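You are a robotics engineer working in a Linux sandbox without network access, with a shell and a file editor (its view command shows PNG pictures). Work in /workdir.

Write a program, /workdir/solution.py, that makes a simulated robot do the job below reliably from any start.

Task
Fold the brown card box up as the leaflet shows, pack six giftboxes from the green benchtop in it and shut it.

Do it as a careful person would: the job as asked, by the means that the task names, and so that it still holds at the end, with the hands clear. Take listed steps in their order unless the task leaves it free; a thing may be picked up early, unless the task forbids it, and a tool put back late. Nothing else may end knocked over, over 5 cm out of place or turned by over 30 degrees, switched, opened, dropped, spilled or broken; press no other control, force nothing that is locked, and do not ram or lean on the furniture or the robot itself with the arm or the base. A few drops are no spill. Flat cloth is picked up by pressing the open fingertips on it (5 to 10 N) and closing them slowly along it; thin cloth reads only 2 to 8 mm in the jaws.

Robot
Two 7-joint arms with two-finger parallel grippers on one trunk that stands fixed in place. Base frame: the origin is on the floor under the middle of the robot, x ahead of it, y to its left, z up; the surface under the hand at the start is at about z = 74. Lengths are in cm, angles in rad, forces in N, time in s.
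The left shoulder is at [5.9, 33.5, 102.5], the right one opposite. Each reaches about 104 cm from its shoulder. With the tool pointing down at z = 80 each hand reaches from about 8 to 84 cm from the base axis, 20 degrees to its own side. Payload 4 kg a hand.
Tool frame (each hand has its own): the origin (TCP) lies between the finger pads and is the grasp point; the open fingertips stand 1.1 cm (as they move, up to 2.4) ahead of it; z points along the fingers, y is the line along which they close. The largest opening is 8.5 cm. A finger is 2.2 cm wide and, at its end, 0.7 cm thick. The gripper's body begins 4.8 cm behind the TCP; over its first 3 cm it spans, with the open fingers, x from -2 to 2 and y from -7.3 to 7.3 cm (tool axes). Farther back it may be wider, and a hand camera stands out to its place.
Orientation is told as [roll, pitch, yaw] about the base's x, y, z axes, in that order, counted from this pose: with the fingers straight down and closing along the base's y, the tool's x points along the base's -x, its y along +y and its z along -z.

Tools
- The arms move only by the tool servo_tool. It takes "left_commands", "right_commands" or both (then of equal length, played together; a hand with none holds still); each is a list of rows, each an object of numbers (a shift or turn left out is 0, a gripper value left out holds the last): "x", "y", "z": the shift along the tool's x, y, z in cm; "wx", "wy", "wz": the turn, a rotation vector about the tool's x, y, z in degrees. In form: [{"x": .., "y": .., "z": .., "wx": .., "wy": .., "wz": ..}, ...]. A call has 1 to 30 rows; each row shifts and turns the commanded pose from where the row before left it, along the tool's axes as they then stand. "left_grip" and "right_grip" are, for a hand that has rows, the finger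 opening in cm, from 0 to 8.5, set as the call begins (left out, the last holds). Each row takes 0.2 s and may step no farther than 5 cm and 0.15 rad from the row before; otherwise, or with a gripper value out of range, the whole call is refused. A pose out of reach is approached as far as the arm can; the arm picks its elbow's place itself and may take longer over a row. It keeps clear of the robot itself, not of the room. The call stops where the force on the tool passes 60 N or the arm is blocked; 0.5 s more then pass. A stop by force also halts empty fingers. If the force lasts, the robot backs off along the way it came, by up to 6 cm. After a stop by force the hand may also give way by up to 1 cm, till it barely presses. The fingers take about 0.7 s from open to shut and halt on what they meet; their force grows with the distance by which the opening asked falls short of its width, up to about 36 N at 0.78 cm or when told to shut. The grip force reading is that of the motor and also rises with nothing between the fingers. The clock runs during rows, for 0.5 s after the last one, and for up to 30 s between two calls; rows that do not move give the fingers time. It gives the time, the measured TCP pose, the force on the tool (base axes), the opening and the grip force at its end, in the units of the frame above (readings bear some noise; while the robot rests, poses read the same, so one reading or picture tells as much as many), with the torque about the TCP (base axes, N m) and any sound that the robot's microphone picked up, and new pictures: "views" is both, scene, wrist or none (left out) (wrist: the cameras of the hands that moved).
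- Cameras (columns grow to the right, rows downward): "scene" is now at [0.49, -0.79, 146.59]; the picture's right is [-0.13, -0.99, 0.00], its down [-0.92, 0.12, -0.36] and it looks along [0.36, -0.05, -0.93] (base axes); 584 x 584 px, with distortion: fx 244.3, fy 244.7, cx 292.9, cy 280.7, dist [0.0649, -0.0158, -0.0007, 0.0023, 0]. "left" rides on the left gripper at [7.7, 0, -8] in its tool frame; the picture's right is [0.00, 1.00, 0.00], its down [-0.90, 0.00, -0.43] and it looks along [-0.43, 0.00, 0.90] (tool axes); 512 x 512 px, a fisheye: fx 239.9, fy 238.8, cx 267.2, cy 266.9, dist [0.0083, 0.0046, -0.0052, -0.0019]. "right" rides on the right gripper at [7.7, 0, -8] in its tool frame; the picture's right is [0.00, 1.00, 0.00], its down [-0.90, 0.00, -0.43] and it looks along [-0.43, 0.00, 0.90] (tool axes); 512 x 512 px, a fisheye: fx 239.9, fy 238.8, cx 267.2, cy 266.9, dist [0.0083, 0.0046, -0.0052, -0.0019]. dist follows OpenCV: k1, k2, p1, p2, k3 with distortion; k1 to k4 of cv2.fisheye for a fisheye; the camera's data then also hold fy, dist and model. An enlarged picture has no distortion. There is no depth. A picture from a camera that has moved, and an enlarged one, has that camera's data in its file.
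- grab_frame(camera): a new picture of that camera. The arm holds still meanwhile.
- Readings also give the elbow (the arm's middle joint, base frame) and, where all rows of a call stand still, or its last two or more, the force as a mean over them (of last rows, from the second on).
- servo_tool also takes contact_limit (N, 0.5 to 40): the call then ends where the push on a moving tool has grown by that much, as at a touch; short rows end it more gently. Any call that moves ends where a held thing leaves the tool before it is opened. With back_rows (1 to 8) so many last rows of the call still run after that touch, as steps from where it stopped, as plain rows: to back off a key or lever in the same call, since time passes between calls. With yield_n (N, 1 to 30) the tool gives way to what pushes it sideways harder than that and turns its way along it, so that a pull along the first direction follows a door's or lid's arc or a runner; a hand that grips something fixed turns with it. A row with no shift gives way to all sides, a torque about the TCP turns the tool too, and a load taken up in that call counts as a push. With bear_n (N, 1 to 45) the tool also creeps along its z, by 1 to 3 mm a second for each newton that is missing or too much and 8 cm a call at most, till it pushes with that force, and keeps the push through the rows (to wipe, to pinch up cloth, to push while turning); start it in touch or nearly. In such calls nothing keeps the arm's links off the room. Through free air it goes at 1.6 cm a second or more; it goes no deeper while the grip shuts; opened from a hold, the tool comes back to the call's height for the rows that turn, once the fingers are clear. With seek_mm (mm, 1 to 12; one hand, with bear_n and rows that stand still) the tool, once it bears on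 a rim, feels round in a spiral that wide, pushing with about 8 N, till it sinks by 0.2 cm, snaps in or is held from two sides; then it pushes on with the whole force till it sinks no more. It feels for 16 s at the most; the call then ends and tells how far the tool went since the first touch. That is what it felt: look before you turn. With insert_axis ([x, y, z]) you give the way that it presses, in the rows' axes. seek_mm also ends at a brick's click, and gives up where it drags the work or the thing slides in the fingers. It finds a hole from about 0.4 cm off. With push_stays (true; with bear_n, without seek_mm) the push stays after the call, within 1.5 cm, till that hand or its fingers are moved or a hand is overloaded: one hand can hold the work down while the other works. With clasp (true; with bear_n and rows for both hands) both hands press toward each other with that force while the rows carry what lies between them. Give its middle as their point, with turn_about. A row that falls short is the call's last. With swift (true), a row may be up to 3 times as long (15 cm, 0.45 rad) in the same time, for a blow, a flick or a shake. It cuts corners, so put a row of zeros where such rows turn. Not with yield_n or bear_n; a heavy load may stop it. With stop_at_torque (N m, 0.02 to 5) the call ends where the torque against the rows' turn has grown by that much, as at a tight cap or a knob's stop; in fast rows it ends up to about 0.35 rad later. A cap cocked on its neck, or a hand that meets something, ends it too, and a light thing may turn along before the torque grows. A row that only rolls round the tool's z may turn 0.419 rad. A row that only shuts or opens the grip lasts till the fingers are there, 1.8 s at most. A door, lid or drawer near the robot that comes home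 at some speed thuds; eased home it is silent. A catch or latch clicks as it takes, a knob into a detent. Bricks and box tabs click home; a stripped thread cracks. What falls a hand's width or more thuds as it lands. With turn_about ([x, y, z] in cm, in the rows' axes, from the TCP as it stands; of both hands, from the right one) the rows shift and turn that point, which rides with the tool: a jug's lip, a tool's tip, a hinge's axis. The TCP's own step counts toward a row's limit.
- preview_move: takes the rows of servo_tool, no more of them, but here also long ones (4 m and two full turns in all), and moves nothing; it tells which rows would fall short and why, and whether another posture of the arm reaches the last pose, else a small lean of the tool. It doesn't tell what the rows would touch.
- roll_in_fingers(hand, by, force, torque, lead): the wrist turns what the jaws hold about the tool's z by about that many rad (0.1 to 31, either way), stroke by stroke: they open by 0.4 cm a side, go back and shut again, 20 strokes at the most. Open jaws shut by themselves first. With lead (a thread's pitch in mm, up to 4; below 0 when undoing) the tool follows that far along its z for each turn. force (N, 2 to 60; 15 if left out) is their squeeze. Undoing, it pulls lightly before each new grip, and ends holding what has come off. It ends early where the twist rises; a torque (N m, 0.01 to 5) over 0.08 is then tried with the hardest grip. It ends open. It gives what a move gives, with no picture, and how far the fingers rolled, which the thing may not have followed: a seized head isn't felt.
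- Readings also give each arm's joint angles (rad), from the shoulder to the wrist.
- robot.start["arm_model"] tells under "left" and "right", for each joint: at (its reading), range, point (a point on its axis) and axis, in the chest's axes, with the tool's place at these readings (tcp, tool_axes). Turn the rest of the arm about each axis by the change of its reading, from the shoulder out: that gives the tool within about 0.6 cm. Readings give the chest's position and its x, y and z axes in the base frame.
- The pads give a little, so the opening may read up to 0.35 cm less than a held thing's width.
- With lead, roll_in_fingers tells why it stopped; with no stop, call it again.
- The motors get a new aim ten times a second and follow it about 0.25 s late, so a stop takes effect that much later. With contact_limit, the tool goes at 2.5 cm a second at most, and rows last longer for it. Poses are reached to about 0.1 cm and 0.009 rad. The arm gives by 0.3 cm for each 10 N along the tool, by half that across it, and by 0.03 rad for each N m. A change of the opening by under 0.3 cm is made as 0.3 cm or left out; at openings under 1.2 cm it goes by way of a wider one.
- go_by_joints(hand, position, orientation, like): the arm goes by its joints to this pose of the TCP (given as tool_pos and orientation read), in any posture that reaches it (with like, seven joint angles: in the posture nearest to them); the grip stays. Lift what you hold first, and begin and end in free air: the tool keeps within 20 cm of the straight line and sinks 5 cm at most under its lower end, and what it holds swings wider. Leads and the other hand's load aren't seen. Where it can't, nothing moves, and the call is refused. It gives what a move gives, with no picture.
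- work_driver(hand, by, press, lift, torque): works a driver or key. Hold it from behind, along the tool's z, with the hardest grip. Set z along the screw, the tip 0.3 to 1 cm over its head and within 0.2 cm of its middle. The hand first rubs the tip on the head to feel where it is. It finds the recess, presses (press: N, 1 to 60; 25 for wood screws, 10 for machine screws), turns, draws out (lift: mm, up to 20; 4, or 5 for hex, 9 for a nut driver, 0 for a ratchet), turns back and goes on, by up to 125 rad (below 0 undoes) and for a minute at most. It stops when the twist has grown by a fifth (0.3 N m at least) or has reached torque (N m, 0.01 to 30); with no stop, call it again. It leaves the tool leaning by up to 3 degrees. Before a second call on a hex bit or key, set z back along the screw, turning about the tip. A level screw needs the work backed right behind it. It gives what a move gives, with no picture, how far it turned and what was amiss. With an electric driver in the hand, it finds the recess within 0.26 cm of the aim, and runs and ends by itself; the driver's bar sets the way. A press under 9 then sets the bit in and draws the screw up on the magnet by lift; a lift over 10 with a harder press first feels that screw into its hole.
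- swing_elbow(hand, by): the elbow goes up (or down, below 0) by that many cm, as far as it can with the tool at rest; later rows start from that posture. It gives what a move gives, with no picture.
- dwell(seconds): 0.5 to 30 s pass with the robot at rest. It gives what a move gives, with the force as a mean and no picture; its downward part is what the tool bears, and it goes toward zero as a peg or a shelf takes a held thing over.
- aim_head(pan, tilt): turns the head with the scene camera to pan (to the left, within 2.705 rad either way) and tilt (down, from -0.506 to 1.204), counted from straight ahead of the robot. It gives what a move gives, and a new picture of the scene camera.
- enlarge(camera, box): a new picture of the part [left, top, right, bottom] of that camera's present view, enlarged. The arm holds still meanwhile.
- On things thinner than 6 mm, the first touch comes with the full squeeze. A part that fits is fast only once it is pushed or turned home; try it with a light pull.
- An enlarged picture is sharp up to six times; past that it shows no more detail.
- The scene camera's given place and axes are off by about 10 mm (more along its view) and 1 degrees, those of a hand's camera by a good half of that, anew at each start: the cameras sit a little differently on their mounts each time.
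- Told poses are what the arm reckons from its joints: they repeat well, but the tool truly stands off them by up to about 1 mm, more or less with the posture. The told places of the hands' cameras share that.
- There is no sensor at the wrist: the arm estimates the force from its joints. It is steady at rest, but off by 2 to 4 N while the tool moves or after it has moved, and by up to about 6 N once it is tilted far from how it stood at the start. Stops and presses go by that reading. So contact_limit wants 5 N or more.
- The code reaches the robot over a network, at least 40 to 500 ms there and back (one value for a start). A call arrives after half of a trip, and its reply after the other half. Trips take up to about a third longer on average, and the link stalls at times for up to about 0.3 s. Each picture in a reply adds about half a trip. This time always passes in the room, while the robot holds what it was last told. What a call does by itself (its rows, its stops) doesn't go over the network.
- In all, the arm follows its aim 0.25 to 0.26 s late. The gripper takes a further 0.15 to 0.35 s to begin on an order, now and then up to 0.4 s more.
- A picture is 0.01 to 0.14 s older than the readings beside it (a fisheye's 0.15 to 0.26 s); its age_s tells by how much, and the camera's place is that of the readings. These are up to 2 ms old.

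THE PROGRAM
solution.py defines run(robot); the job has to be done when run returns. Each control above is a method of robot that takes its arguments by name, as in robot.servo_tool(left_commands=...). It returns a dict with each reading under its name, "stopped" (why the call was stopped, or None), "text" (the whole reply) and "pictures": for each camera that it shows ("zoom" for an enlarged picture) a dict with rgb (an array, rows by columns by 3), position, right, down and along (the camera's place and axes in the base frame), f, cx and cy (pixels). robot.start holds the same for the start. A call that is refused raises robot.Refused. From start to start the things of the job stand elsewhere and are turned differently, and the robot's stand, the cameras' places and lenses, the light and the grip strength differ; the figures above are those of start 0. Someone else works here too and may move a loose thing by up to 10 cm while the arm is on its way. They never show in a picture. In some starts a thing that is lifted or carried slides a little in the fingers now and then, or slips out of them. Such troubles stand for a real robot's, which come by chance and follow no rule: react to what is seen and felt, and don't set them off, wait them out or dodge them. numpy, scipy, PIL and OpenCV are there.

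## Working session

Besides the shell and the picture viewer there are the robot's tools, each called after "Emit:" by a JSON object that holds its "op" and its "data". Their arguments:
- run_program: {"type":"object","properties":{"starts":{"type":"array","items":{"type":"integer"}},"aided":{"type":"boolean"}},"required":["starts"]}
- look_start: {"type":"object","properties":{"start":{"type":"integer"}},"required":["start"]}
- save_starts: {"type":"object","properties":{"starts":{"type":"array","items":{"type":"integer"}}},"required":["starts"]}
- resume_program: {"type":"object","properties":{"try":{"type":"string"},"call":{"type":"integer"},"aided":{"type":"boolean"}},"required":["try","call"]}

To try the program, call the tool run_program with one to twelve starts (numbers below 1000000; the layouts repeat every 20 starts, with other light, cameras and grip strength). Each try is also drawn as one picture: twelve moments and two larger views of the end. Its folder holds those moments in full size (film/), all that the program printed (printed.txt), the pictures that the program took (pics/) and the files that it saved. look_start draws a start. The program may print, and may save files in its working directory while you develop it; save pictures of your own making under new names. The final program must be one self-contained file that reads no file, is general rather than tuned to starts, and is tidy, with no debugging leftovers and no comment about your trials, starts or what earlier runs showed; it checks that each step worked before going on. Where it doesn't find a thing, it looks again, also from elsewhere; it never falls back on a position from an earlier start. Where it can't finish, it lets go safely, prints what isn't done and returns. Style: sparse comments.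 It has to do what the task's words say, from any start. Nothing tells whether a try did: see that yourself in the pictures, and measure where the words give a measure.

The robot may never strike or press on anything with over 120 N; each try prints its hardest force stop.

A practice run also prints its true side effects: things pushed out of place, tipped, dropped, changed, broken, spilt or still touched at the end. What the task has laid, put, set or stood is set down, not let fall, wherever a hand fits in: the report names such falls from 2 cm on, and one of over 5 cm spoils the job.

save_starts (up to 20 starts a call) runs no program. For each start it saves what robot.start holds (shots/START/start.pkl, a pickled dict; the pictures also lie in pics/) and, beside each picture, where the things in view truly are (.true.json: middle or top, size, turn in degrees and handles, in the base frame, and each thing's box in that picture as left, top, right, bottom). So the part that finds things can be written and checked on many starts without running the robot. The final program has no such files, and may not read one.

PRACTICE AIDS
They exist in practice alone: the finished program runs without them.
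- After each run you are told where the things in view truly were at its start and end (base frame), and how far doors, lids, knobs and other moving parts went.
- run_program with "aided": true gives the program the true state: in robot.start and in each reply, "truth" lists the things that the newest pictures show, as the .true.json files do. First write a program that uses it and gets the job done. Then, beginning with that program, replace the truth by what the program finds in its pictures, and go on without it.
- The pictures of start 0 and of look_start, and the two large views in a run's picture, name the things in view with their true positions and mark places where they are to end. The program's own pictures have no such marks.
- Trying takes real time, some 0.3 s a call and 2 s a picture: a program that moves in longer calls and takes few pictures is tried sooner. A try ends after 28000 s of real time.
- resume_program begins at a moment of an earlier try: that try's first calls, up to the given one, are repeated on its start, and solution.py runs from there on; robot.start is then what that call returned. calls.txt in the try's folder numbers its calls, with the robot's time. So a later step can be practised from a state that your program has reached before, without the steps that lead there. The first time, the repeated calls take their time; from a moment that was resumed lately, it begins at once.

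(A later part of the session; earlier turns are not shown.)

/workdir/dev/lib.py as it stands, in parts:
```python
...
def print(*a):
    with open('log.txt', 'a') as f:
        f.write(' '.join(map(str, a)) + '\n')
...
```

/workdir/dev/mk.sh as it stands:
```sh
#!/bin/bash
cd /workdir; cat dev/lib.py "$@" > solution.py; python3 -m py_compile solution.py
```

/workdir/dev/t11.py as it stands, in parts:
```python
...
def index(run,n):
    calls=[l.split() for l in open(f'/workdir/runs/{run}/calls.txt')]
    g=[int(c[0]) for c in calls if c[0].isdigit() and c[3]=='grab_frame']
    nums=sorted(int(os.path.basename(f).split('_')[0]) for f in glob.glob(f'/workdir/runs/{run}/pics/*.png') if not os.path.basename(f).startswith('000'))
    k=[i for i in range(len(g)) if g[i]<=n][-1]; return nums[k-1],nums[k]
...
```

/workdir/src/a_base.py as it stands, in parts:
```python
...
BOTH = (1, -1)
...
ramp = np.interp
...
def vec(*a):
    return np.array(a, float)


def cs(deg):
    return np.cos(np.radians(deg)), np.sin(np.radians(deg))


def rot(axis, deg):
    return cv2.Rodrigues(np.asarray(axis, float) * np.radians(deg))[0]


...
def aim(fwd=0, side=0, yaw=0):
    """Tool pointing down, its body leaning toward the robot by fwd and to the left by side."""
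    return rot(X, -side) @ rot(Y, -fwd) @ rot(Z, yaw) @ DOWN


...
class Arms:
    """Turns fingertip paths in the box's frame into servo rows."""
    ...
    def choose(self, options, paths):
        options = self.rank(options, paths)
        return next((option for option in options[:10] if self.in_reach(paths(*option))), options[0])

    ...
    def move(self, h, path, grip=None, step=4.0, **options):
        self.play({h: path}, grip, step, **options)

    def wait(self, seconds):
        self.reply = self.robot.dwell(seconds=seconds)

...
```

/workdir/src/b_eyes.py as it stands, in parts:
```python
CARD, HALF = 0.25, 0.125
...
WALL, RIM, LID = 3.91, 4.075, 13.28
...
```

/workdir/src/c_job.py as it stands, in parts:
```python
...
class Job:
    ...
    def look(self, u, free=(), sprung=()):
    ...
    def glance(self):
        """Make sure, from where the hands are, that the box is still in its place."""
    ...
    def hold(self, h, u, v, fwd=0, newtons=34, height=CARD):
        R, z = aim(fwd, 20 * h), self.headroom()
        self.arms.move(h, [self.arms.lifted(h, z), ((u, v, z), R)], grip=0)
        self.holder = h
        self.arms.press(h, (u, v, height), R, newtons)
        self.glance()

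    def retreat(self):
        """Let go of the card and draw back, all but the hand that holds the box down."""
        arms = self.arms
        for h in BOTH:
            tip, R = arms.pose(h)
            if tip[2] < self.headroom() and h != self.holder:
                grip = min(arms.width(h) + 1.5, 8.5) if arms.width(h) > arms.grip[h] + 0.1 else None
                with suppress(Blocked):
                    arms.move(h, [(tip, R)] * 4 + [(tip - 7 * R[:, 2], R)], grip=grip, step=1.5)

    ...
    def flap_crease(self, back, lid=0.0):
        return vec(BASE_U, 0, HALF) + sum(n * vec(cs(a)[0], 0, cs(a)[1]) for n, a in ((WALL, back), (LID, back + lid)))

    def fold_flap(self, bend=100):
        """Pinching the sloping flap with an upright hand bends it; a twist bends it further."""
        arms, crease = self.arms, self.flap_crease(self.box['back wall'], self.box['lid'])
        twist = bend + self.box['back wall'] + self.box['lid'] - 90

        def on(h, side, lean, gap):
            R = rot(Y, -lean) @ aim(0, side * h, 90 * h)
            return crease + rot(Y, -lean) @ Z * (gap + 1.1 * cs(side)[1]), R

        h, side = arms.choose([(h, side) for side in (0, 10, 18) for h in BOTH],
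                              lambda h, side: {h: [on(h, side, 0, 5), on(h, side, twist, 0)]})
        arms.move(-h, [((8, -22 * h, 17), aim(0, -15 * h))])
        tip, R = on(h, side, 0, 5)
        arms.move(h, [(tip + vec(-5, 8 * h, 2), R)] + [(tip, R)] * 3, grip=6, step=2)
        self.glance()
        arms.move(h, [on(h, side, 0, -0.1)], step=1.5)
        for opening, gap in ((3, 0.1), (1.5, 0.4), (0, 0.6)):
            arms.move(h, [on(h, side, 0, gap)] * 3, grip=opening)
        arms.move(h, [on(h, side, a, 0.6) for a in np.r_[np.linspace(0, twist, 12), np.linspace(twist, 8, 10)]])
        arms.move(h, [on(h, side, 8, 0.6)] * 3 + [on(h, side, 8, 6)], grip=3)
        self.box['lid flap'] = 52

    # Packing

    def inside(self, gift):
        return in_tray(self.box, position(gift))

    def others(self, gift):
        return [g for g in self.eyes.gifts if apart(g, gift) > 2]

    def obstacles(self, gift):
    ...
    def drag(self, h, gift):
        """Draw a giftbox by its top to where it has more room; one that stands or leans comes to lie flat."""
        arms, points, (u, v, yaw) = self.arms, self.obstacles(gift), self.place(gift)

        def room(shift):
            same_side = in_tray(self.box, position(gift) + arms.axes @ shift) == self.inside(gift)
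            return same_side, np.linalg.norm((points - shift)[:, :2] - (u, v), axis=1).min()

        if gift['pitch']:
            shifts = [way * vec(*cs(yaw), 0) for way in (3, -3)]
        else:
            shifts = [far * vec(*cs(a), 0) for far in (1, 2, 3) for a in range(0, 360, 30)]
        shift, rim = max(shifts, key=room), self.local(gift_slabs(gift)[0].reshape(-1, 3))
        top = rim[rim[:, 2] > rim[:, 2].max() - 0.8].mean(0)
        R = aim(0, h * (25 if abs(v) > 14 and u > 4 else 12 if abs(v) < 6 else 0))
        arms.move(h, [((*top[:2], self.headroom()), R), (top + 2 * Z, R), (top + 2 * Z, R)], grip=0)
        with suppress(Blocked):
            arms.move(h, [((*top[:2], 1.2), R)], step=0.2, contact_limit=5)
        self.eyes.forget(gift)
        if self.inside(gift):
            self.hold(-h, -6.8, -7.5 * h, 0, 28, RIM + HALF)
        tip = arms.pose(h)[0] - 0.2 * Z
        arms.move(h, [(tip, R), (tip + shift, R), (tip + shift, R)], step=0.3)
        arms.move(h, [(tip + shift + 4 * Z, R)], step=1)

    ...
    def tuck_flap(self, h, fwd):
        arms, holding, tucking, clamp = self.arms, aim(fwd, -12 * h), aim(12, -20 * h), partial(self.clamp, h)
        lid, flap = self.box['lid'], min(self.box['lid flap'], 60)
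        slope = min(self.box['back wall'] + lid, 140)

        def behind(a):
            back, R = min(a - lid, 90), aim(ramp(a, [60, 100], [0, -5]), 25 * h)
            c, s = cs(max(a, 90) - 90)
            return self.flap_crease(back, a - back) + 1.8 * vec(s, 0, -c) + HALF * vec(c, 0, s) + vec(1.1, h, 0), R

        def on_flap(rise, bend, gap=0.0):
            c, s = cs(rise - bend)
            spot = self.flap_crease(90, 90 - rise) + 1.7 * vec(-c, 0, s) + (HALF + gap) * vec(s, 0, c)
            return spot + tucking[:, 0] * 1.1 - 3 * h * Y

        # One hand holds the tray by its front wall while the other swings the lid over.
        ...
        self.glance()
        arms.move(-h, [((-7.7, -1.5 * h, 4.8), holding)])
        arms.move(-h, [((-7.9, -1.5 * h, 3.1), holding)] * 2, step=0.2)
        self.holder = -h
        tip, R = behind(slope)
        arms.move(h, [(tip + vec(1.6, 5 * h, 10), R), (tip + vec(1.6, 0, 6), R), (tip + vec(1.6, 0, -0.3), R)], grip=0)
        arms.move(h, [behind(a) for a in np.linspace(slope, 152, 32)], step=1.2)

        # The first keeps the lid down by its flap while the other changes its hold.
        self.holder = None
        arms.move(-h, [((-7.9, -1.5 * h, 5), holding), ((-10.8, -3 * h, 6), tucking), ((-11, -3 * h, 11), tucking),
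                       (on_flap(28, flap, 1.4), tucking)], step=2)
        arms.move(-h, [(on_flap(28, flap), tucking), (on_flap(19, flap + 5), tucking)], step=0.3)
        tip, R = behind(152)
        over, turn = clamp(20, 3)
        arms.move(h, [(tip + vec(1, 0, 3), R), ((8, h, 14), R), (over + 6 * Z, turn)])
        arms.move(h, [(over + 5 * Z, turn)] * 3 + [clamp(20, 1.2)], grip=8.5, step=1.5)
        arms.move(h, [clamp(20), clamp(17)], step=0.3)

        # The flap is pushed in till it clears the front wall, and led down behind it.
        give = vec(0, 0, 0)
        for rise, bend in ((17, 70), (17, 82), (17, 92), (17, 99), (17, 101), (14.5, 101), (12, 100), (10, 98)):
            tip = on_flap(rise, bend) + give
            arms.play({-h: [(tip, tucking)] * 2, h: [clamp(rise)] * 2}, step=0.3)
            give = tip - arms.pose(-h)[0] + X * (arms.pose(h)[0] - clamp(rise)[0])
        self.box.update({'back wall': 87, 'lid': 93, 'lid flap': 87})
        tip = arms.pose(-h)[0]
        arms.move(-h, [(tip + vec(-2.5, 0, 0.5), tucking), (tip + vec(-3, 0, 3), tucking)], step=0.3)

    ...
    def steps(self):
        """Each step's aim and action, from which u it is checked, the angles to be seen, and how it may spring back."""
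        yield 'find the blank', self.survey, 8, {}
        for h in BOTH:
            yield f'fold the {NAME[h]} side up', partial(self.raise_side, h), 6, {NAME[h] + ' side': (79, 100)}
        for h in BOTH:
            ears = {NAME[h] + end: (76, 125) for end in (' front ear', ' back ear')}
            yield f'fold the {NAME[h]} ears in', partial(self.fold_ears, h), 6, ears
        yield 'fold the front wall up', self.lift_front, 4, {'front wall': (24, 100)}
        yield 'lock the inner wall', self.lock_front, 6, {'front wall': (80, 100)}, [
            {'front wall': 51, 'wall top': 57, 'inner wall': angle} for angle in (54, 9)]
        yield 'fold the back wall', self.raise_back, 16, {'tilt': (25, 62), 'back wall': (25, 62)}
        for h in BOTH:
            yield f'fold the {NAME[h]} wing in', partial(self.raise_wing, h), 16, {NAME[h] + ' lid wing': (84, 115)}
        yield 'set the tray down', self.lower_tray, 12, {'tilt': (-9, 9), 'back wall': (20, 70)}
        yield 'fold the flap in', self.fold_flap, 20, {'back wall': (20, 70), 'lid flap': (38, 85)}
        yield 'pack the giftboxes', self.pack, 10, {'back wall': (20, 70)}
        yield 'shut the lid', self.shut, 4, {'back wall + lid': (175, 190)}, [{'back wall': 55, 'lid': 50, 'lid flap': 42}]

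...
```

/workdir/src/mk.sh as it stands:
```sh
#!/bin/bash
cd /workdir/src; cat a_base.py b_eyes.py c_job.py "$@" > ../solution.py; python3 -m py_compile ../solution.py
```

View /workdir/pics/sheet.png

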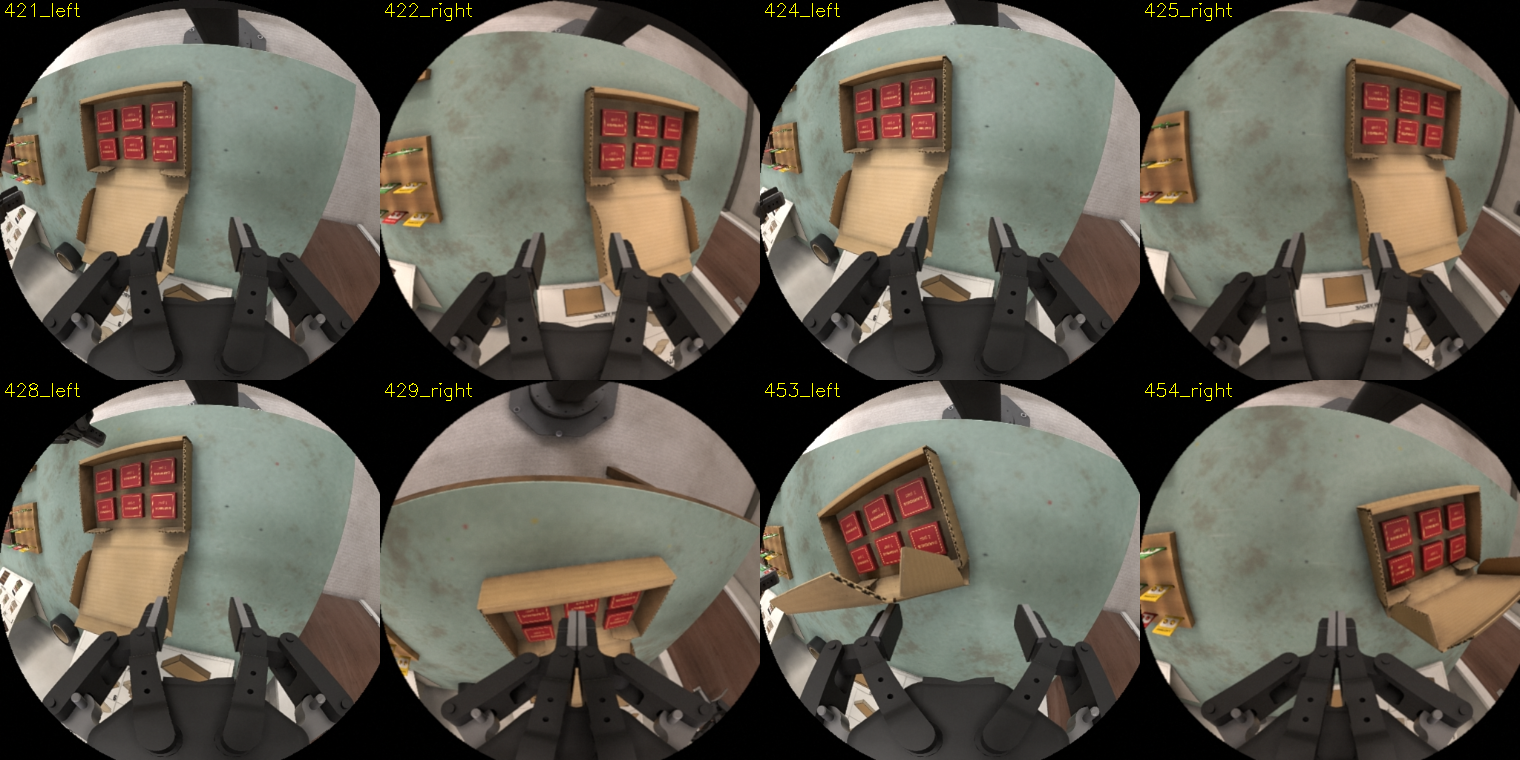

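```bash
cd /workdir; cat > src/x_show.py <<'E'
def run(robot):
    r = robot.start
    for k in ('left', 'right'):
        print(k, r[k + '_tool_pos'], r[k + '_orientation'], r[k + '_force'], r[k + '_width'], r['stopped'])
    seen = {}
    for cam in ('left', 'right'):
        for t in robot.grab_frame(camera=cam).get('truth', []):
            if t['name'].startswith('brown'): seen[t['name'][15:]] = (t.get('centre'), t.get('now', t.get('yaw')), t.get('tilt'))
    print({k: v for k, v in seen.items() if k in ('', 'inside', 'lid', 'lid flap', 'back wall', 'wall top', 'left lid wing', 'right lid wing', 'front wall')})
    robot.enlarge(camera='scene', box=[240, 190, 370, 320])
E
cp src/x_show.py solution.py
```

```text
(no output)
```

Emit:
{"op": "resume_program", "data": {"try": "063_start108", "call": 393, "aided": true}}

```text
start 108: the program ran to its end; ended at 727 s after 3 calls; force stops 0; side effects: order box lid is still touched; picture: runs/064_start108/film.png
truly, at the start (base frame, cm): brown card box middle [49.4, -4.4, 74.1], turned -84.0 degrees; giftbox middle [42.0, 14.5, 74.8], turned -91.0 degrees; brown card box inside top [49.6, -4.4, 74.3], turned -84.0 degrees; giftbox middle [49.2, 20.8, 74.8], turned -125.0 degrees; giftbox middle [42.9, -25.6, 74.8], turned -115.0 degrees; giftbox middle [56.2, -23.8, 74.8], turned -62.0 degrees; giftbox middle [35.7, -24.0, 74.8], turned -82.0 degrees; giftbox middle [56.6, 23.5, 74.8], turned -111.0 degrees; brown card box right side middle [50.7, -16.4, 74.1], turned to 0.0 degrees (shut 90.0, open 0.0); brown card box right front ear middle [41.5, -17.4, 74.1], turned to 0.0 degrees (shut 90.0, open 0.0); green earring card middle [46.8, -43.4, 77.5], turned -90.0 degrees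; yellow earring card middle [52.6, -43.4, 77.5], turned -90.0 degrees; brown card box right back ear middle [59.7, -15.4, 74.1], turned to 0.0 degrees (shut 90.0, open 0.0); brown card box left side middle [48.1, 7.7, 74.1], turned to 0.0 degrees (shut 90.0, open 0.0); brown card box left back ear middle [57.1, 8.6, 74.1], turned to 0.0 degrees (shut 90.0, open 0.0); yellow earring card middle [58.4, -43.4, 77.5], turned -90.0 degrees
truly, at the end (base frame, cm): brown card box middle [44.5, -4.6, 74.1], turned -84.0 degrees; giftbox middle [42.1, -4.7, 75.1], turned -83.0 degrees; giftbox middle [41.4, 1.0, 75.1], turned -83.0 degrees; giftbox middle [42.7, -10.6, 75.1], turned -84.0 degrees; brown card box lid middle [45.3, -4.5, 80.0], turned to 72.1 degrees (shut 90.0, open 0.0); brown card box lid flap middle [37.6, -5.3, 81.3], turned to 43.5 degrees (shut 90.0, open 0.0); brown card box back wall middle [51.6, -3.9, 76.1], turned to 90.6 degrees (shut 90.0, open 0.0); brown card box wall top middle [37.7, -5.3, 78.1], turned to 81.0 degrees (shut 90.0, open 0.0); brown card box right lid wing middle [45.6, -14.1, 78.7], turned to 95.5 degrees (shut 90.0, open 0.0); brown card box front wall middle [37.4, -5.4, 76.1], turned to 89.3 degrees (shut 90.0, open 0.0); brown card box inner wall middle [38.1, -5.3, 76.2], turned to 97.8 degrees (shut 90.0, open 0.0); brown card box right side middle [45.6, -14.7, 76.1], turned to 90.0 degrees (shut 90.0, open 0.0); brown card box left back ear middle [50.5, 4.0, 76.1], turned to 90.0 degrees (shut 90.0, open 0.0); brown card box left lid wing middle [43.6, 4.9, 78.7], turned to 95.0 degrees (shut 90.0, open 0.0); brown card box left side middle [43.5, 5.5, 76.1], turned to 89.9 degrees (shut 90.0, open 0.0); green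 earring card middle [46.8, -43.4, 77.5], turned -90.0 degrees
truly, parts that move: brown card box right side turns from 90 (shut) to 0 (open) degrees: 0 at the start, 0 to 147.8 on the way, 90 at the end; brown card box right front ear turns from 90 (shut) to 0 (open) degrees: 0 at the start, -34.3 to 153.6 on the way, 89.5 at the end; brown card box right back ear turns from 90 (shut) to 0 (open) degrees: 0 at the start, -34.3 to 149.8 on the way, 90 at the end; brown card box left side turns from 90 (shut) to 0 (open) degrees: 0 at the start, 0 to 149 on the way, 89.9 at the end; brown card box left back ear turns from 90 (shut) to 0 (open) degrees: 0 at the start, -39.1 to 151.6 on the way, 90 at the end; brown card box left lid wing turns from 90 (shut) to 0 (open) degrees: 0 at the start, 0 to 159.8 on the way, 95 at the end; brown card box right lid wing turns from 90 (shut) to 0 (open) degrees: 0 at the start, 0 to 160.6 on the way, 95.5 at the end; brown card box back wall turns from 90 (shut) to 0 (open) degrees: -0 at the start, -0.6 to 90.6 on the way, 90.6 at the end
left [48.64, -7.08, 80.04] [0.414, 0.162, 1.747] [0.7, 1.3, -0.2] 8.51 None
right [36.27, -9.31, 83.72] [0.356, -0.196, 0.038] [0.4, 0.8, -0.4] 0.0 None
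{'': ([44.5, -4.6, 74.1], -84.0, 0), 'inside': (None, -84.0, None), 'lid': ([45.3, -4.5, 80.0], 72.1, None), 'lid flap': ([37.6, -5.3, 81.3], 43.5, None), 'back wall': ([51.6, -3.9, 76.1], 90.6, None), 'wall top': ([37.7, -5.3, 78.1], 81.0, None), 'right lid wing': ([45.6, -14.1, 78.7], 95.5, None), 'front wall': ([37.4, -5.4, 76.1], 89.3, None)}
```

Emit:
{"op": "resume_program", "data": {"try": "063_start108", "call": 398, "aided": true}}

```text
start 108: the program ran to its end; ended at 733 s after 3 calls; force stops 0; side effects: order box back is still touched; order box flap is still touched; picture: runs/065_start108/film.png
truly, at the start (base frame, cm): brown card box middle [49.4, -4.4, 74.1], turned -84.0 degrees; giftbox middle [42.0, 14.5, 74.8], turned -91.0 degrees; brown card box inside top [49.6, -4.4, 74.3], turned -84.0 degrees; giftbox middle [49.2, 20.8, 74.8], turned -125.0 degrees; giftbox middle [42.9, -25.6, 74.8], turned -115.0 degrees; giftbox middle [56.2, -23.8, 74.8], turned -62.0 degrees; giftbox middle [35.7, -24.0, 74.8], turned -82.0 degrees; giftbox middle [56.6, 23.5, 74.8], turned -111.0 degrees; brown card box right side middle [50.7, -16.4, 74.1], turned to 0.0 degrees (shut 90.0, open 0.0); brown card box right front ear middle [41.5, -17.4, 74.1], turned to 0.0 degrees (shut 90.0, open 0.0); green earring card middle [46.8, -43.4, 77.5], turned -90.0 degrees; yellow earring card middle [52.6, -43.4, 77.5], turned -90.0 degrees; brown card box right back ear middle [59.7, -15.4, 74.1], turned to 0.0 degrees (shut 90.0, open 0.0); brown card box left side middle [48.1, 7.7, 74.1], turned to 0.0 degrees (shut 90.0, open 0.0); brown card box left back ear middle [57.1, 8.6, 74.1], turned to 0.0 degrees (shut 90.0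, open 0.0); yellow earring card middle [58.4, -43.4, 77.5], turned -90.0 degrees
truly, at the end (base frame, cm): brown card box middle [44.6, -4.7, 74.1], turned -84.0 degrees; brown card box lid middle [45.1, -4.6, 79.0], turned to 81.3 degrees (shut 90.0, open 0.0); brown card box lid flap middle [37.4, -5.5, 79.1], turned to 43.7 degrees (shut 90.0, open 0.0); brown card box wall top middle [37.8, -5.5, 78.1], turned to 81.0 degrees (shut 90.0, open 0.0); brown card box back wall middle [51.7, -3.9, 76.1], turned to 90.2 degrees (shut 90.0, open 0.0); brown card box front wall middle [37.5, -5.5, 76.1], turned to 89.3 degrees (shut 90.0, open 0.0); brown card box right back ear middle [52.3, -11.8, 76.1], turned to 89.6 degrees (shut 90.0, open 0.0); brown card box right lid wing middle [45.8, -14.2, 77.6], turned to 95.5 degrees (shut 90.0, open 0.0); brown card box right side middle [45.7, -14.8, 76.1], turned to 90.0 degrees (shut 90.0, open 0.0); brown card box left back ear middle [50.5, 3.9, 76.1], turned to 89.6 degrees (shut 90.0, open 0.0); brown card box left lid wing middle [43.6, 4.8, 77.6], turned to 94.9 degrees (shut 90.0, open 0.0); brown card box left side middle [43.5, 5.4, 76.1], turned to 89.9 degrees (shut 90.0, open 0.0); green earring card middle [46.8, -43.4, 77.5], turned -90.0 degrees; yellow earring card middle [52.6, -43.4, 77.5], turned -90.0 degrees; yellow earring card middle [58.4, -43.4, 77.5], turned -90.0 degrees; leaflet middle [88.7, -1.2, 87.3], turned -90.0 degrees
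truly, parts that move: brown card box right side turns from 90 (shut) to 0 (open) degrees: 0 at the start, 0 to 90 on the way, 90 at the end; brown card box right front ear turns from 90 (shut) to 0 (open) degrees: 0 at the start, 0 to 0 on the way, 0 at the end; brown card box right back ear turns from 90 (shut) to 0 (open) degrees: 0 at the start, 0 to 89.6 on the way, 89.6 at the end; brown card box left side turns from 90 (shut) to 0 (open) degrees: 0 at the start, 0 to 89.9 on the way, 89.9 at the end; brown card box left back ear turns from 90 (shut) to 0 (open) degrees: 0 at the start, 0 to 89.6 on the way, 89.6 at the end; brown card box lid turns from 90 (shut) to 0 (open) degrees: 71.9 at the start, 71.9 to 81.3 on the way, 81.3 at the end; brown card box lid flap turns from 90 (shut) to 0 (open) degrees: 43.5 at the start, 43.5 to 51.9 on the way, 43.7 at the end; brown card box back wall turns from 90 (shut) to 0 (open) degrees: 90.6 at the start, 88.8 to 90.6 on the way, 90.2 at the end
left [48.65, -7.07, 79.96] [0.412, 0.164, 1.745] [1.2, 1.1, -1.8] 8.51 None
right [37.43, -9.12, 82.2] [0.356, -0.196, 0.038] [-1.3, 3.5, -2.7] 0.0 None
{'': ([44.6, -4.7, 74.1], -84.0, 0), 'lid': ([45.1, -4.6, 79.0], 81.3, None), 'lid flap': ([37.4, -5.5, 79.1], 43.7, None), 'wall top': ([37.8, -5.5, 78.1], 81.0, None), 'back wall': ([51.7, -3.9, 76.1], 90.2, None), 'front wall': ([37.5, -5.5, 76.1], 89.3, None), 'right lid wing': ([45.8, -14.2, 77.6], 95.5, None)}
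```

Emit:
{"op": "resume_program", "data": {"try": "063_start108", "call": 401, "aided": true}}

```text
start 108: the program ran to its end; ended at 738 s after 3 calls; force stops 0; side effects: order box lid is still touched; order box flap is still touched; picture: runs/066_start108/film.png
truly, at the start (base frame, cm): brown card box middle [49.4, -4.4, 74.1], turned -84.0 degrees; giftbox middle [42.0, 14.5, 74.8], turned -91.0 degrees; brown card box inside top [49.6, -4.4, 74.3], turned -84.0 degrees; giftbox middle [49.2, 20.8, 74.8], turned -125.0 degrees; giftbox middle [42.9, -25.6, 74.8], turned -115.0 degrees; giftbox middle [56.2, -23.8, 74.8], turned -62.0 degrees; giftbox middle [35.7, -24.0, 74.8], turned -82.0 degrees; giftbox middle [56.6, 23.5, 74.8], turned -111.0 degrees; brown card box right side middle [50.7, -16.4, 74.1], turned to 0.0 degrees (shut 90.0, open 0.0); brown card box right front ear middle [41.5, -17.4, 74.1], turned to 0.0 degrees (shut 90.0, open 0.0); green earring card middle [46.8, -43.4, 77.5], turned -90.0 degrees; yellow earring card middle [52.6, -43.4, 77.5], turned -90.0 degrees; brown card box right back ear middle [59.7, -15.4, 74.1], turned to 0.0 degrees (shut 90.0, open 0.0); brown card box left side middle [48.1, 7.7, 74.1], turned to 0.0 degrees (shut 90.0, open 0.0); brown card box left back ear middle [57.1, 8.6, 74.1], turned to 0.0 degrees (shut 90.0, open 0.0); yellow earring card middle [58.4, -43.4, 77.5], turned -90.0 degrees
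truly, at the end (base frame, cm): brown card box middle [44.6, -4.7, 74.1], turned -83.0 degrees; brown card box inside top [44.7, -4.7, 74.3], turned -83.0 degrees; brown card box lid middle [45.0, -4.6, 78.4], turned to 86.6 degrees (shut 90.0, open 0.0); brown card box lid flap middle [37.0, -5.5, 78.2], turned to 21.7 degrees (shut 90.0, open 0.0); brown card box wall top middle [37.7, -5.5, 78.1], turned to 81.0 degrees (shut 90.0, open 0.0); brown card box back wall middle [51.6, -3.9, 76.1], turned to 90.6 degrees (shut 90.0, open 0.0); brown card box front wall middle [37.4, -5.5, 76.1], turned to 89.3 degrees (shut 90.0, open 0.0); brown card box right lid wing middle [45.8, -14.2, 76.9], turned to 95.5 degrees (shut 90.0, open 0.0); brown card box right side middle [45.7, -14.8, 76.1], turned to 90.0 degrees (shut 90.0, open 0.0); brown card box left back ear middle [50.4, 4.0, 76.1], turned to 90.0 degrees (shut 90.0, open 0.0); brown card box left lid wing middle [43.6, 4.9, 76.9], turned to 94.9 degrees (shut 90.0, open 0.0); brown card box left side middle [43.4, 5.4, 76.1], turned to 89.9 degrees (shut 90.0, open 0.0); green earring card middle [46.8, -43.4, 77.5], turned -90.0 degrees; yellow earring card middle [52.6, -43.4, 77.5], turned -90.0 degrees; yellow earring card middle [58.4, -43.4, 77.5], turned -90.0 degrees; leaflet middle [88.7, -1.2, 87.3], turned -90.0 degrees
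truly, parts that move: brown card box right side turns from 90 (shut) to 0 (open) degrees: 0 at the start, 0 to 90 on the way, 90 at the end; brown card box right front ear turns from 90 (shut) to 0 (open) degrees: 0 at the start, 0 to 0 on the way, 0 at the end; brown card box right back ear turns from 90 (shut) to 0 (open) degrees: 0 at the start, 0 to 0 on the way, 0 at the end; brown card box left side turns from 90 (shut) to 0 (open) degrees: 0 at the start, 0 to 89.9 on the way, 89.9 at the end; brown card box left back ear turns from 90 (shut) to 0 (open) degrees: 0 at the start, 0 to 90 on the way, 90 at the end; brown card box lid turns from 90 (shut) to 0 (open) degrees: 81.3 at the start, 81.3 to 86.6 on the way, 86.6 at the end; brown card box lid flap turns from 90 (shut) to 0 (open) degrees: 43.7 at the start, 21.7 to 43.7 on the way, 21.7 at the end; brown card box wall top turns from 90 (shut) to 0 (open) degrees: 81 at the start, 81 to 81 on the way, 81 at the end
left [48.3, -7.17, 79.6] [0.291, 0.174, 1.726] [1.1, 1.4, -2.4] 8.51 None
right [37.29, -9.14, 80.84] [0.358, -0.204, 0.037] [3.7, 1.0, 6.7] 0.0 None
{'inside': (None, -83.0, None), 'lid': ([45.0, -4.6, 78.4], 86.6, None), 'lid flap': ([37.0, -5.5, 78.2], 21.8, None), 'wall top': ([37.7, -5.5, 78.1], 81.0, None), 'back wall': ([51.6, -3.9, 76.1], 90.6, None), 'front wall': ([37.4, -5.5, 76.1], 89.3, None), 'right lid wing': ([45.8, -14.2, 76.9], 95.5, None)}
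```

```bash
cd /workdir; cp src/c_job.py dev/c_job_v6.py; python3 - <<'E'
p='src/c_job.py'; s=open(p).read()
a=s.index("    def fold_flap("); b=s.index("    # Packing")
s=s[:a]+'''    def fold_flap(self, twist=48, low=16):
        """Pinching the flap upright bends it; leaning the hand and lowering the lid bend it further."""
        arms, back, lid = self.arms, self.box['back wall'], self.box['lid']

        def on(h, side, share, gap):
            turn = rot(Y, -ramp(share, [0, 1], [max(back + lid - 80, 0), twist]))
            crease = self.flap_crease(back + (low - back) * share, lid * (1 - share))
            return crease + turn @ Z * (gap + 1.1 * cs(side)[1]), turn @ aim(0, side * h, 90 * h)

        h, side = arms.choose([(h, side) for side in (0, 10, 18) for h in BOTH],
                              lambda h, side: {h: [on(h, side, 0, 5), on(h, side, 1, 0)]})
        if lid > 25:
            self.hold_rim(-h)
        else:
            arms.move(-h, [((8, -22 * h, 17), aim(0, -15 * h))])
        tip, R = on(h, side, 0, 5)
        arms.move(h, [(tip + vec(-5, 8 * h, 2), R)] + [(tip, R)] * 3, grip=6, step=2)
        self.glance()
        arms.move(h, [on(h, side, 0, -0.1)], step=1.5)
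        for opening, gap in ((3, 0.1), (1.5, 0.4), (0, 0.6)):
            arms.move(h, [on(h, side, 0, gap)] * 3, grip=opening)
        arms.move(h, [on(h, side, share, 0.6) for share in np.linspace(0, 1, 16)], step=1)
        arms.wait(8)
        arms.move(h, [on(h, side, share, 0.6) for share in np.linspace(1, 0.2, 12)], step=1)
        arms.move(h, [on(h, side, 0.2, 0.6)] * 3 + [on(h, side, 0.2, 6)], grip=3)
        self.box['lid flap'] = 65

'''+s[b:]
s=s.replace('''    def retreat(self):''','''    def hold_rim(self, h):
        self.hold(h, -6.8, 7.5 * h, 0, 28, RIM + HALF)

    def retreat(self):''')
s=s.replace("self.hold(-h, -6.8, -7.5 * h, 0, 28, RIM + HALF)","self.hold_rim(-h)")
s=s.replace('''        lid, flap = self.box['lid'], min(self.box['lid flap'], 60)
''','''        lid = self.box['lid']
''')
s=s.replace('''        def on_flap(rise, bend, gap=0.0):
            c, s = cs(rise - bend)
            spot = self.flap_crease(90, 90 - rise) + 1.7 * vec(-c, 0, s) + (HALF + gap) * vec(s, 0, c)
            return spot + tucking[:, 0] * 1.1 - 3 * h * Y
''','''        def on_crease(rise):
            return self.flap_crease(90, 90 - rise) + vec(0, -3 * h, 0.3), tucking

        def on_flap(rise, bend):
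            c, s = cs(rise - bend)
            spot = ramp(bend, [70, 100], [2.2, 1.7]) * vec(-c, 0, s) + HALF * vec(s, 0, c)
            return self.flap_crease(90, 90 - rise) + spot + tucking[:, 0] * 1.1 - 3 * h * Y
''')
s=s.replace('''        # The first keeps the lid down by its flap while the other changes its hold.''','''        # The first keeps the lid down while the other changes its hold.''')
s=s.replace('''((-11, -3 * h, 11), tucking),
                       (on_flap(28, flap, 1.4), tucking)], step=2)
        arms.move(-h, [(on_flap(28, flap), tucking), (on_flap(19, flap + 5), tucking)], step=0.3)
''','''((-11, -3 * h, 12), tucking),
                       on_crease(36)], step=2)
        arms.move(-h, [on_crease(28), on_crease(20)], step=0.3)
''')
s=s.replace('''        give = vec(0, 0, 0)
        for rise, bend in ((17, 70), (17, 82),''','''        arms.move(-h, [(on_flap(17, bend), tucking) for bend in (-10, 20, 45)], step=0.8)
        give = vec(0, 0, 0)
        for rise, bend in ((17, 70), (17, 82),''')
s=s.replace('''        arms = self.arms
        h, fwd = arms.choose([(h, fwd) for fwd in (20, 12, 6) for h in BOTH], self.shut_reach)
        clamp = partial(self.clamp, h)
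        if self.box['back wall'] + self.box['lid'] < 165:
            self.tuck_flap(h, fwd)
''','''        arms, wide_open = self.arms, self.box['back wall'] + self.box['lid'] < 165
        if wide_open and self.box['lid'] > 25:
            self.fold_flap()  # a flap that has missed the front wall gets flattened
            self.look(4, ['back wall', 'lid', 'lid flap'])
        h, fwd = arms.choose([(h, fwd) for fwd in (20, 12, 6) for h in BOTH], self.shut_reach)
        clamp = partial(self.clamp, h)
        if wide_open:
            self.tuck_flap(h, fwd)
''')
s=s.replace("'lid flap': (38, 85)}","'lid flap': (48, 95)}")
open(p,'w').write(s)
E
diff dev/c_job_v6.py src/c_job.py | grep -c '^[<>]'; python3 dev/dry.py known 3 | tail -8; cat src/res.py; cat src/x_peek.py
```

```text
65
9 (56 6 -4) 13:2.0f tuck_flap:1210
10 (36 -8 10) 6:2.5b lock_front:930
13 (38 0 6) 13:1.7n tuck_flap:1215
14 (54 8 -9) 13:2.7f tuck_flap:1210
17 (38 0 -10) 13:2.9n tuck_flap:1215
19 (35 -9 -13) 7:2.8n swing:866
6 of 20
# usage: res.py RUNDIR STEP [LAST] -> writes x_res.py (state at the start of STEP), prints the call to resume from
import sys, pickle, re
run, step = sys.argv[1], int(sys.argv[2])
last = int(sys.argv[3]) if len(sys.argv) > 3 else 13
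st = pickle.load(open(f'/workdir/runs/{run}/state{step}.pkl', 'rb'))
open('/workdir/src/x_res.py', 'w').write(f'\nSTEPS = list(range({step}, {last + 1}))\nRESUME = {pickle.dumps(st)!r}\n')
print('resume at call', st['call'])

_pl = Arms.play
CNT = [0]
def x_play(s, paths, grip=None, step=4.0, **o):
    f = sys._getframe(1)
    if f.f_code.co_name == 'move': f = f.f_back
    _pl(s, paths, grip, step, **o)
    if f.f_code.co_name == PEEK[0]:
        CNT[0] += 1
        if CNT[0] >= PEEK[1]:
            JOB.eyes.grab()
            d = JOB.local(vec(SEEN.get('x', 0), SEEN.get('y', 0), 0))
            log(f'!{CNT[0]} [{s.robot.n}]', *[f'{fmt(s.pose(h)[0][::2], 2)} w{s.width(h):.1f} F{fmt(s.force(h), 0)}' for h in paths], f'box{fmt(d[:2], 2)}{SEEN.get("yaw", 0) - JOB.box["yaw"]:+.0f}', show({k: v for k, v in SEEN.items() if k in PEEK[3]}), *[f'{k[:6]}{fmt(JOB.local(vec(*c))[::2])}' for k, c in MID.items() if k in PEEK[4]])
        if CNT[0] == PEEK[2]: raise GiveUp('x')
MID = {}
_rt = read_truth
def read_truth(r):
    _rt(r)
    for t in r.get('truth', []):
        if 'now' in t: MID[t['name'][15:]] = t['centre']
Arms.play = x_play
```

```bash
cd /workdir; python3 src/res.py 062_start29 11; cat > src/x_exp.py <<'E'

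STEPS = [11, 13]
PEEK = (('fold_flap', 'tuck_flap'), 4, 999, ('tilt', 'back wall', 'lid', 'lid flap'), ())
E
sed -i 's/if f.f_code.co_name == PEEK\[0\]:/if f.f_code.co_name in PEEK[0]:/' src/x_peek.py; src/mk.sh dbg.py x_res.py x_exp.py x_peek.py
```

```text
resume at call 216
```

Emit:
{"op": "resume_program", "data": {"try": "062_start29", "call": 216, "aided": true}}

```text
start 29: the program ran to its end; ended at 597 s after 97 calls; force stops 0; side effects: none; picture: runs/067_start29/film.png
truly, at the start (base frame, cm): brown card box middle [55.6, 6.5, 74.1], turned -94.0 degrees; giftbox middle [68.6, -12.1, 74.8], turned -89.0 degrees; brown card box inside top [55.8, 6.5, 74.3], turned -94.0 degrees; giftbox middle [53.2, 30.7, 74.8], turned -97.0 degrees; giftbox middle [38.5, 25.6, 74.8], turned -114.0 degrees; giftbox middle [43.2, -17.2, 74.8], turned -99.0 degrees; giftbox middle [55.2, -16.3, 74.8], turned -98.0 degrees; giftbox middle [65.4, 30.1, 74.8], turned -76.0 degrees; brown card box left side middle [56.4, 18.6, 74.1], turned to 0.0 degrees (shut 90.0, open 0.0); brown card box left front ear middle [47.2, 19.2, 74.1], turned to 0.0 degrees (shut 90.0, open 0.0); brown card box left back ear middle [65.4, 18.0, 74.1], turned to 0.0 degrees (shut 90.0, open 0.0); brown card box right front ear middle [45.6, -4.9, 74.1], turned to 0.0 degrees (shut 90.0, open 0.0); brown card box right side middle [54.8, -5.6, 74.1], turned to 0.0 degrees (shut 90.0, open 0.0); brown card box left lid wing middle [74.3, 16.5, 74.1], turned to 0.0 degrees (shut 90.0, open 0.0); brown card box front wall middle [46.5, 7.1, 74.1], turned to -0.0 degrees (shut 90.0, open 0.0); brown card box wall top middle [44.2, 7.3, 74.1], turned to -0.0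 degrees (shut 90.0, open 0.0)
truly, at the end (base frame, cm): giftbox middle [68.6, -12.1, 74.8], turned -89.0 degrees; brown card box inside top [47.5, 7.0, 74.3], turned -94.0 degrees; giftbox middle [53.2, 30.7, 74.8], turned -97.0 degrees; giftbox middle [38.5, 25.6, 74.8], turned -114.0 degrees; giftbox middle [43.2, -17.2, 74.8], turned -99.0 degrees; giftbox middle [55.2, -16.3, 74.8], turned -98.0 degrees; giftbox middle [65.4, 30.1, 74.8], turned -76.0 degrees; brown card box left lid wing middle [48.5, 16.5, 76.3], turned to 94.5 degrees (shut 90.0, open 0.0); brown card box left side middle [48.1, 17.1, 76.1], turned to 89.9 degrees (shut 90.0, open 0.0); brown card box right lid wing middle [47.1, -2.6, 76.3], turned to 94.3 degrees (shut 90.0, open 0.0); brown card box right side middle [46.5, -3.1, 76.1], turned to 89.9 degrees (shut 90.0, open 0.0); brown card box lid middle [48.0, 6.9, 77.8], turned to 95.2 degrees (shut 90.0, open 0.0); brown card box back wall middle [54.5, 6.4, 76.1], turned to 87.0 degrees (shut 90.0, open 0.0); brown card box wall top middle [40.5, 7.5, 78.1], turned to 80.9 degrees (shut 90.0, open 0.0); brown card box lid flap middle [41.3, 7.4, 76.0], turned to 84.3 degrees (shut 90.0, open 0.0); brown card box inner wall middle [40.8, 7.5, 76.2], turned to 97.9 degrees (shut 90.0, open 0.0)
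truly, parts that move: brown card box left side turns from 90 (shut) to 0 (open) degrees: 0 at the start, 0 to 146.4 on the way, 89.9 at the end; brown card box left front ear turns from 90 (shut) to 0 (open) degrees: 0 at the start, -27.9 to 151.8 on the way, 89.5 at the end; brown card box left back ear turns from 90 (shut) to 0 (open) degrees: 0 at the start, -27.9 to 151.1 on the way, 89.3 at the end; brown card box right front ear turns from 90 (shut) to 0 (open) degrees: 0 at the start, -41 to 154.5 on the way, 89.5 at the end; brown card box right side turns from 90 (shut) to 0 (open) degrees: 0 at the start, 0 to 149.5 on the way, 89.9 at the end; brown card box left lid wing turns from 90 (shut) to 0 (open) degrees: 0 at the start, 0 to 159.3 on the way, 94.5 at the end; brown card box front wall turns from 90 (shut) to 0 (open) degrees: -0 at the start, -0 to 90.7 on the way, 89.3 at the end; brown card box wall top turns from 90 (shut) to 0 (open) degrees: -0 at the start, -0 to 97.2 on the way, 80.9 at the end
```

```bash
cd /workdir; cat $(ls -d runs/* | tail -1)/log.txt | cut -c1-170
```

```text
-- step 11 at call 216
   fold_flap (1.0 18.0) room 3.6 rank 0 
 [221] glance sh0.99 err(-0.1 0.0)+0.2   
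!4 [225] (20.14 11.79) w3.0 F(-2 -2 -3) box(-0.92 0.03)-0 B:42/-0/0
!5 [228] (20.12 12.14) w1.7 F(-0 -3 -1) box(-1.43 0.20)-0 B:40/0/10
!6 [231] (20.12 12.31) w0.3 F(-0 -2 -0) box(-0.85 0.44)-1 T:3 B:39/1/50
!7 [234] (22.86 5.50) w0.3 F(3 -1 -2) box(0.15 0.25)-0 T:26 B:38/2/122
!8 [238] (20.84 11.10) w0.3 F(0 -1 -2) box(-0.66 0.15)-0 T:6 B:38/-0/68
!9 [241] (19.95 16.43) w3.0 F(-0 -2 -0) box(-0.72 0.14)-0 B:38/-1/68
 [244] look sh0.98 MOVED(-0.6 0.1)-1 err(0.1 -0.1)-0.3 back wall=37(38) lid flap=67(68) | S:90/? EB:88/88 B:38/-1/68 W:95/94 
-- step 13 at call 244
   shut (1.0 20.0) room 3.9 rank 0 
!10 [248] (-7.80 6.92) w0.0 F(1 -1 1) box(-0.12 0.06)+0 
 [250] glance sh0.98 err(0.1 -0.1)-0.2   
!11 [253] (-7.73 4.70) w0.0 F(1 -2 1) box(-0.09 0.06)+0 
!12 [256] (-7.72 3.99) w0.0 F(-1 -6 19) box(-0.09 0.06)+0 
!13 [259] (23.69 8.33) w0.0 F(-2 -0 -1) box(-0.09 0.06)+0 B:?/-1/68
!14 [263] (-1.86 9.55) w0.0 F(-0 -2 0) box(-0.09 0.06)+0 B:?/62/68
!15 [266] (-3.58 12.09) w0.0 F(0 -2 0) box(-0.09 0.16)+0 B:?/62/68
!16 [269] (-5.39 8.78) w0.0 F(1 -2 1) box(-0.00 0.27)+0 B:?/70/68
!17 [272] (6.48 11.14) w0.0 F(-2 1 -2) box(-0.00 0.27)+0 B:91/70/68
!18 [275] (4.75 5.23) w8.5 F(-4 -1 -0) box(-0.00 0.27)+0 B:91/70/68
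!19 [278] (3.43 5.05) w8.5 F(-2 -2 -1) box(-0.21 0.36)+0 B:91/72/68
!20 [281] (-8.61 6.72) w0.0 F(1 -2 -1) box(-0.21 0.36)+0 B:91/72/68
!21 [284] (-8.03 5.98) w0.0 F(-0 -2 0) (3.46 4.98) w8.5 F(-2 -2 -2) box(-0.01 0.37)+0 B:90/73/73
!22 [287] (-7.65 5.95) w0.0 F(-0 -2 -1) (3.52 5.05) w8.5 F(-1 -1 -1) box(-0.01 0.37)+0 B:90/73/82
!23 [290] (-7.21 5.89) w0.0 F(-3 -1 -0) (3.52 5.05) w8.5 F(-0 -1 -0) box(-0.01 0.37)+0 B:90/73/92
!24 [293] (-6.93 6.01) w0.0 F(-4 -2 -1) (3.53 5.13) w8.6 F(0 -1 0) box(0.09 0.38)+0 B:89/73/98
!25 [296] (-6.88 6.05) w0.0 F(-4 -2 -1) (3.53 5.14) w8.6 F(0 -1 0) box(0.09 0.38)+0 B:89/73/99
!26 [299] (-6.90 5.51) w0.0 F(-2 0 1) (3.45 4.93) w8.6 F(1 -1 0) box(-0.00 0.27)+0 B:89/76/102
!27 [302] (-7.00 4.87) w0.0 F(-2 -3 1) (3.37 4.68) w8.5 F(-0 1 0) box(-0.00 0.27)+0 B:90/78/101
!28 [305] (-7.10 4.43) w0.0 F(-2 -3 1) (3.31 4.56) w8.5 F(0 -1 1) box(-0.00 0.27)+0 B:90/80/100
!29 [308] (-10.08 7.46) w0.0 F(0 -1 0) box(-0.11 0.36)+0 B:89/81/94
 [313] look sh0.97 err(-0.1 -0.0)-0.3 back wall=84 lid=94(95) | S:90/90 EF:90/? EB:89/89 B:?/95/? W:94/94 
!DONE 313 calls 183s S:90/90 EF:90/90 EB:89/89 F:89/81/98 B:87/95/84 W:94/94
```

```bash
cd /workdir; python3 src/res.py 062_start39 13; cat > src/x_exp.py <<'E'

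PEEK = (('fold_flap',), 1, 999, ('tilt', 'back wall', 'lid', 'lid flap'), ())
_p2 = Arms.play
MISS = [8]
def y_play(s, paths, grip=None, step=4.0, **o):
    f = sys._getframe(1)
    if f.f_code.co_name == 'x_play': f = f.f_back
    if f.f_code.co_name == 'tuck_flap' and len(paths) == 2 and MISS[0]:
        MISS[0] -= 1; h = f.f_locals['h']
        paths = {h: paths[h], -h: [(vec(-9.5, -3 * h, 9), R) for p, R in paths[-h]]}
    _p2(s, paths, grip, step, **o)
Arms.play = y_play
E
src/mk.sh dbg.py x_res.py x_exp.py x_peek.py
```

```text
resume at call 356
```

Emit:
{"op": "resume_program", "data": {"try": "062_start39", "call": 356, "aided": true}}

```text
start 39: the program ran to its end; ended at 751 s after 51 calls; force stops 0; side effects: none; picture: runs/068_start39/film.png
truly, at the start (base frame, cm): brown card box middle [35.1, -9.0, 74.1], turned -103.0 degrees; giftbox middle [24.9, 11.6, 74.8], turned -61.0 degrees; brown card box inside top [35.2, -9.1, 74.3], turned -103.0 degrees; giftbox middle [40.9, -28.8, 74.8], turned -102.0 degrees; giftbox middle [33.0, 11.1, 74.8], turned -58.0 degrees; giftbox middle [34.2, -36.1, 74.8], turned -103.0 degrees; giftbox middle [43.6, 10.9, 74.8], turned -55.0 degrees; giftbox middle [26.5, -27.2, 74.8], turned -48.0 degrees; brown card box left back ear middle [46.5, 0.8, 74.1], turned to 0.0 degrees (shut 90.0, open 0.0); brown card box left side middle [37.7, 2.8, 74.1], turned to 0.0 degrees (shut 90.0, open 0.0); yellow earring card middle [48.5, -53.4, 77.5], turned -90.0 degrees; brown card box right lid wing middle [50.2, -23.9, 74.1], turned to 0.0 degrees (shut 90.0, open 0.0); brown card box left lid wing middle [55.0, -2.1, 74.1], turned to 0.0 degrees (shut 90.0, open 0.0); yellow earring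 card middle [42.7, -53.4, 77.5], turned -90.0 degrees; brown card box right back ear middle [41.2, -22.8, 74.1], turned to 0.0 degrees (shut 90.0, open 0.0); brown card box back wall middle [44.0, -11.0, 74.1], turned to -0.0 degrees (shut 90.0, open 0.0)
truly, at the end (base frame, cm): brown card box middle [34.0, -9.9, 74.1], turned -114.0 degrees; giftbox middle [36.5, -10.9, 75.1], turned -113.0 degrees; brown card box inside top [34.1, -10.0, 74.3], turned -114.0 degrees; giftbox middle [31.4, -8.9, 75.1], turned -114.0 degrees; giftbox middle [34.5, -16.4, 75.1], turned -23.0 degrees; giftbox middle [29.3, -14.4, 75.1], turned -113.0 degrees; giftbox middle [39.3, -5.7, 75.1], turned -113.0 degrees; giftbox middle [34.1, -3.5, 75.1], turned -113.0 degrees; brown card box right lid wing middle [36.2, -21.4, 83.7], turned to 94.3 degrees (shut 90.0, open 0.0); brown card box left lid wing middle [44.0, -3.8, 83.7], turned to 93.3 degrees (shut 90.0, open 0.0); brown card box lid flap middle [39.1, -12.2, 91.2], turned to 36.0 degrees (shut 90.0, open 0.0); brown card box lid middle [41.4, -13.2, 83.7], turned to 50.2 degrees (shut 90.0, open 0.0); brown card box left side middle [38.1, -0.6, 76.1], turned to 89.7 degrees (shut 90.0, open 0.0); brown card box right side middle [29.9, -19.2, 76.1], turned to 89.9 degrees (shut 90.0, open 0.0); brown card box right back ear middle [37.1, -19.9, 76.1], turned to 88.2 degrees (shut 90.0, open 0.0); brown card box left back ear middle [43.5, -5.5, 76.1], turned to 88.0 degrees (shut 90.0, open 0.0)
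truly, parts that move: brown card box left back ear turns from 90 (shut) to 0 (open) degrees: 0 at the start, -43.6 to 151.4 on the way, 88 at the end; brown card box left side turns from 90 (shut) to 0 (open) degrees: 0 at the start, 0 to 150.1 on the way, 89.7 at the end; brown card box right lid wing turns from 90 (shut) to 0 (open) degrees: 0 at the start, 0 to 159.9 on the way, 94.3 at the end; brown card box left lid wing turns from 90 (shut) to 0 (open) degrees: 0 at the start, 0 to 158 on the way, 93.3 at the end; brown card box right back ear turns from 90 (shut) to 0 (open) degrees: 0 at the start, -29.5 to 152.5 on the way, 88.2 at the end; brown card box back wall turns from 90 (shut) to 0 (open) degrees: -0 at the start, -0.5 to 90.6 on the way, 77.7 at the end; brown card box left front ear turns from 90 (shut) to 0 (open) degrees: 0 at the start, -43.6 to 153 on the way, 89.5 at the end; brown card box lid turns from 90 (shut) to 0 (open) degrees: 0 at the start, -0.3 to 88.6 on the way, 50.2 at the end
```

```bash
cd /workdir; cat $(ls -d runs/* | tail -1)/log.txt | cut -c1-190
```

```text
-- step 13 at call 356
   shut (-1.0 20.0) room 6.6 rank 0 
 [360] glance sh0.98 err(-0.1 -0.1)+0.2   
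 [385] look sh0.97 MOVED(-0.0 -1.3)-12 err(-0.2 -0.1)+0.4 back wall=57 lid=57(56) | S:90/90 EB:88/88 B:?/56/36 W:93/94 
 [388] look sh0.97 err(-0.3 -0.1)+0.5 back wall=48 lid=53(50) | S:90/90 EB:88/88 B:?/50/36 W:93/94 
!  [391] y_play:1447 right hand out of reach, approached as far as the arm can: row 3 (row 3: joint 4 at its end (1 is at the shoulder); short by 1.2 cm and 0.0 rad)
!RETREAT ['press:212', 'x_play:1455', 'y_play:1447'] a hand fell short
 [394] look sh0.97 err(-0.2 -0.1)+0.4 back wall=51 lid=50(50) | S:90/90 EB:88/88 B:?/50/36 W:93/94 
!  [397] y_play:1447 right hand out of reach, approached as far as the arm can: row 3 (row 3: joint 4 at its end (1 is at the shoulder); short by 0.9 cm and 0.0 rad)
!RETREAT ['press:212', 'x_play:1455', 'y_play:1447'] a hand fell short
 [400] look sh0.97 err(-0.2 -0.1)+0.4 back wall=51 lid=50(50) | S:90/90 EB:88/88 B:?/50/36 W:93/94 
!  [403] y_play:1447 right hand out of reach, approached as far as the arm can: row 3 (row 3: joint 4 at its end (1 is at the shoulder); short by 1.1 cm and 0.0 rad)
!RETREAT ['press:212', 'x_play:1455', 'y_play:1447'] a hand fell short
 [406] look sh0.97 err(-0.2 -0.1)+0.4 back wall=51 lid=50(50) | S:90/90 EB:88/88 B:?/50/36 W:93/94 
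!CRASH ['ensure:1292'] GiveUp(Blocked('a hand fell short'))
```

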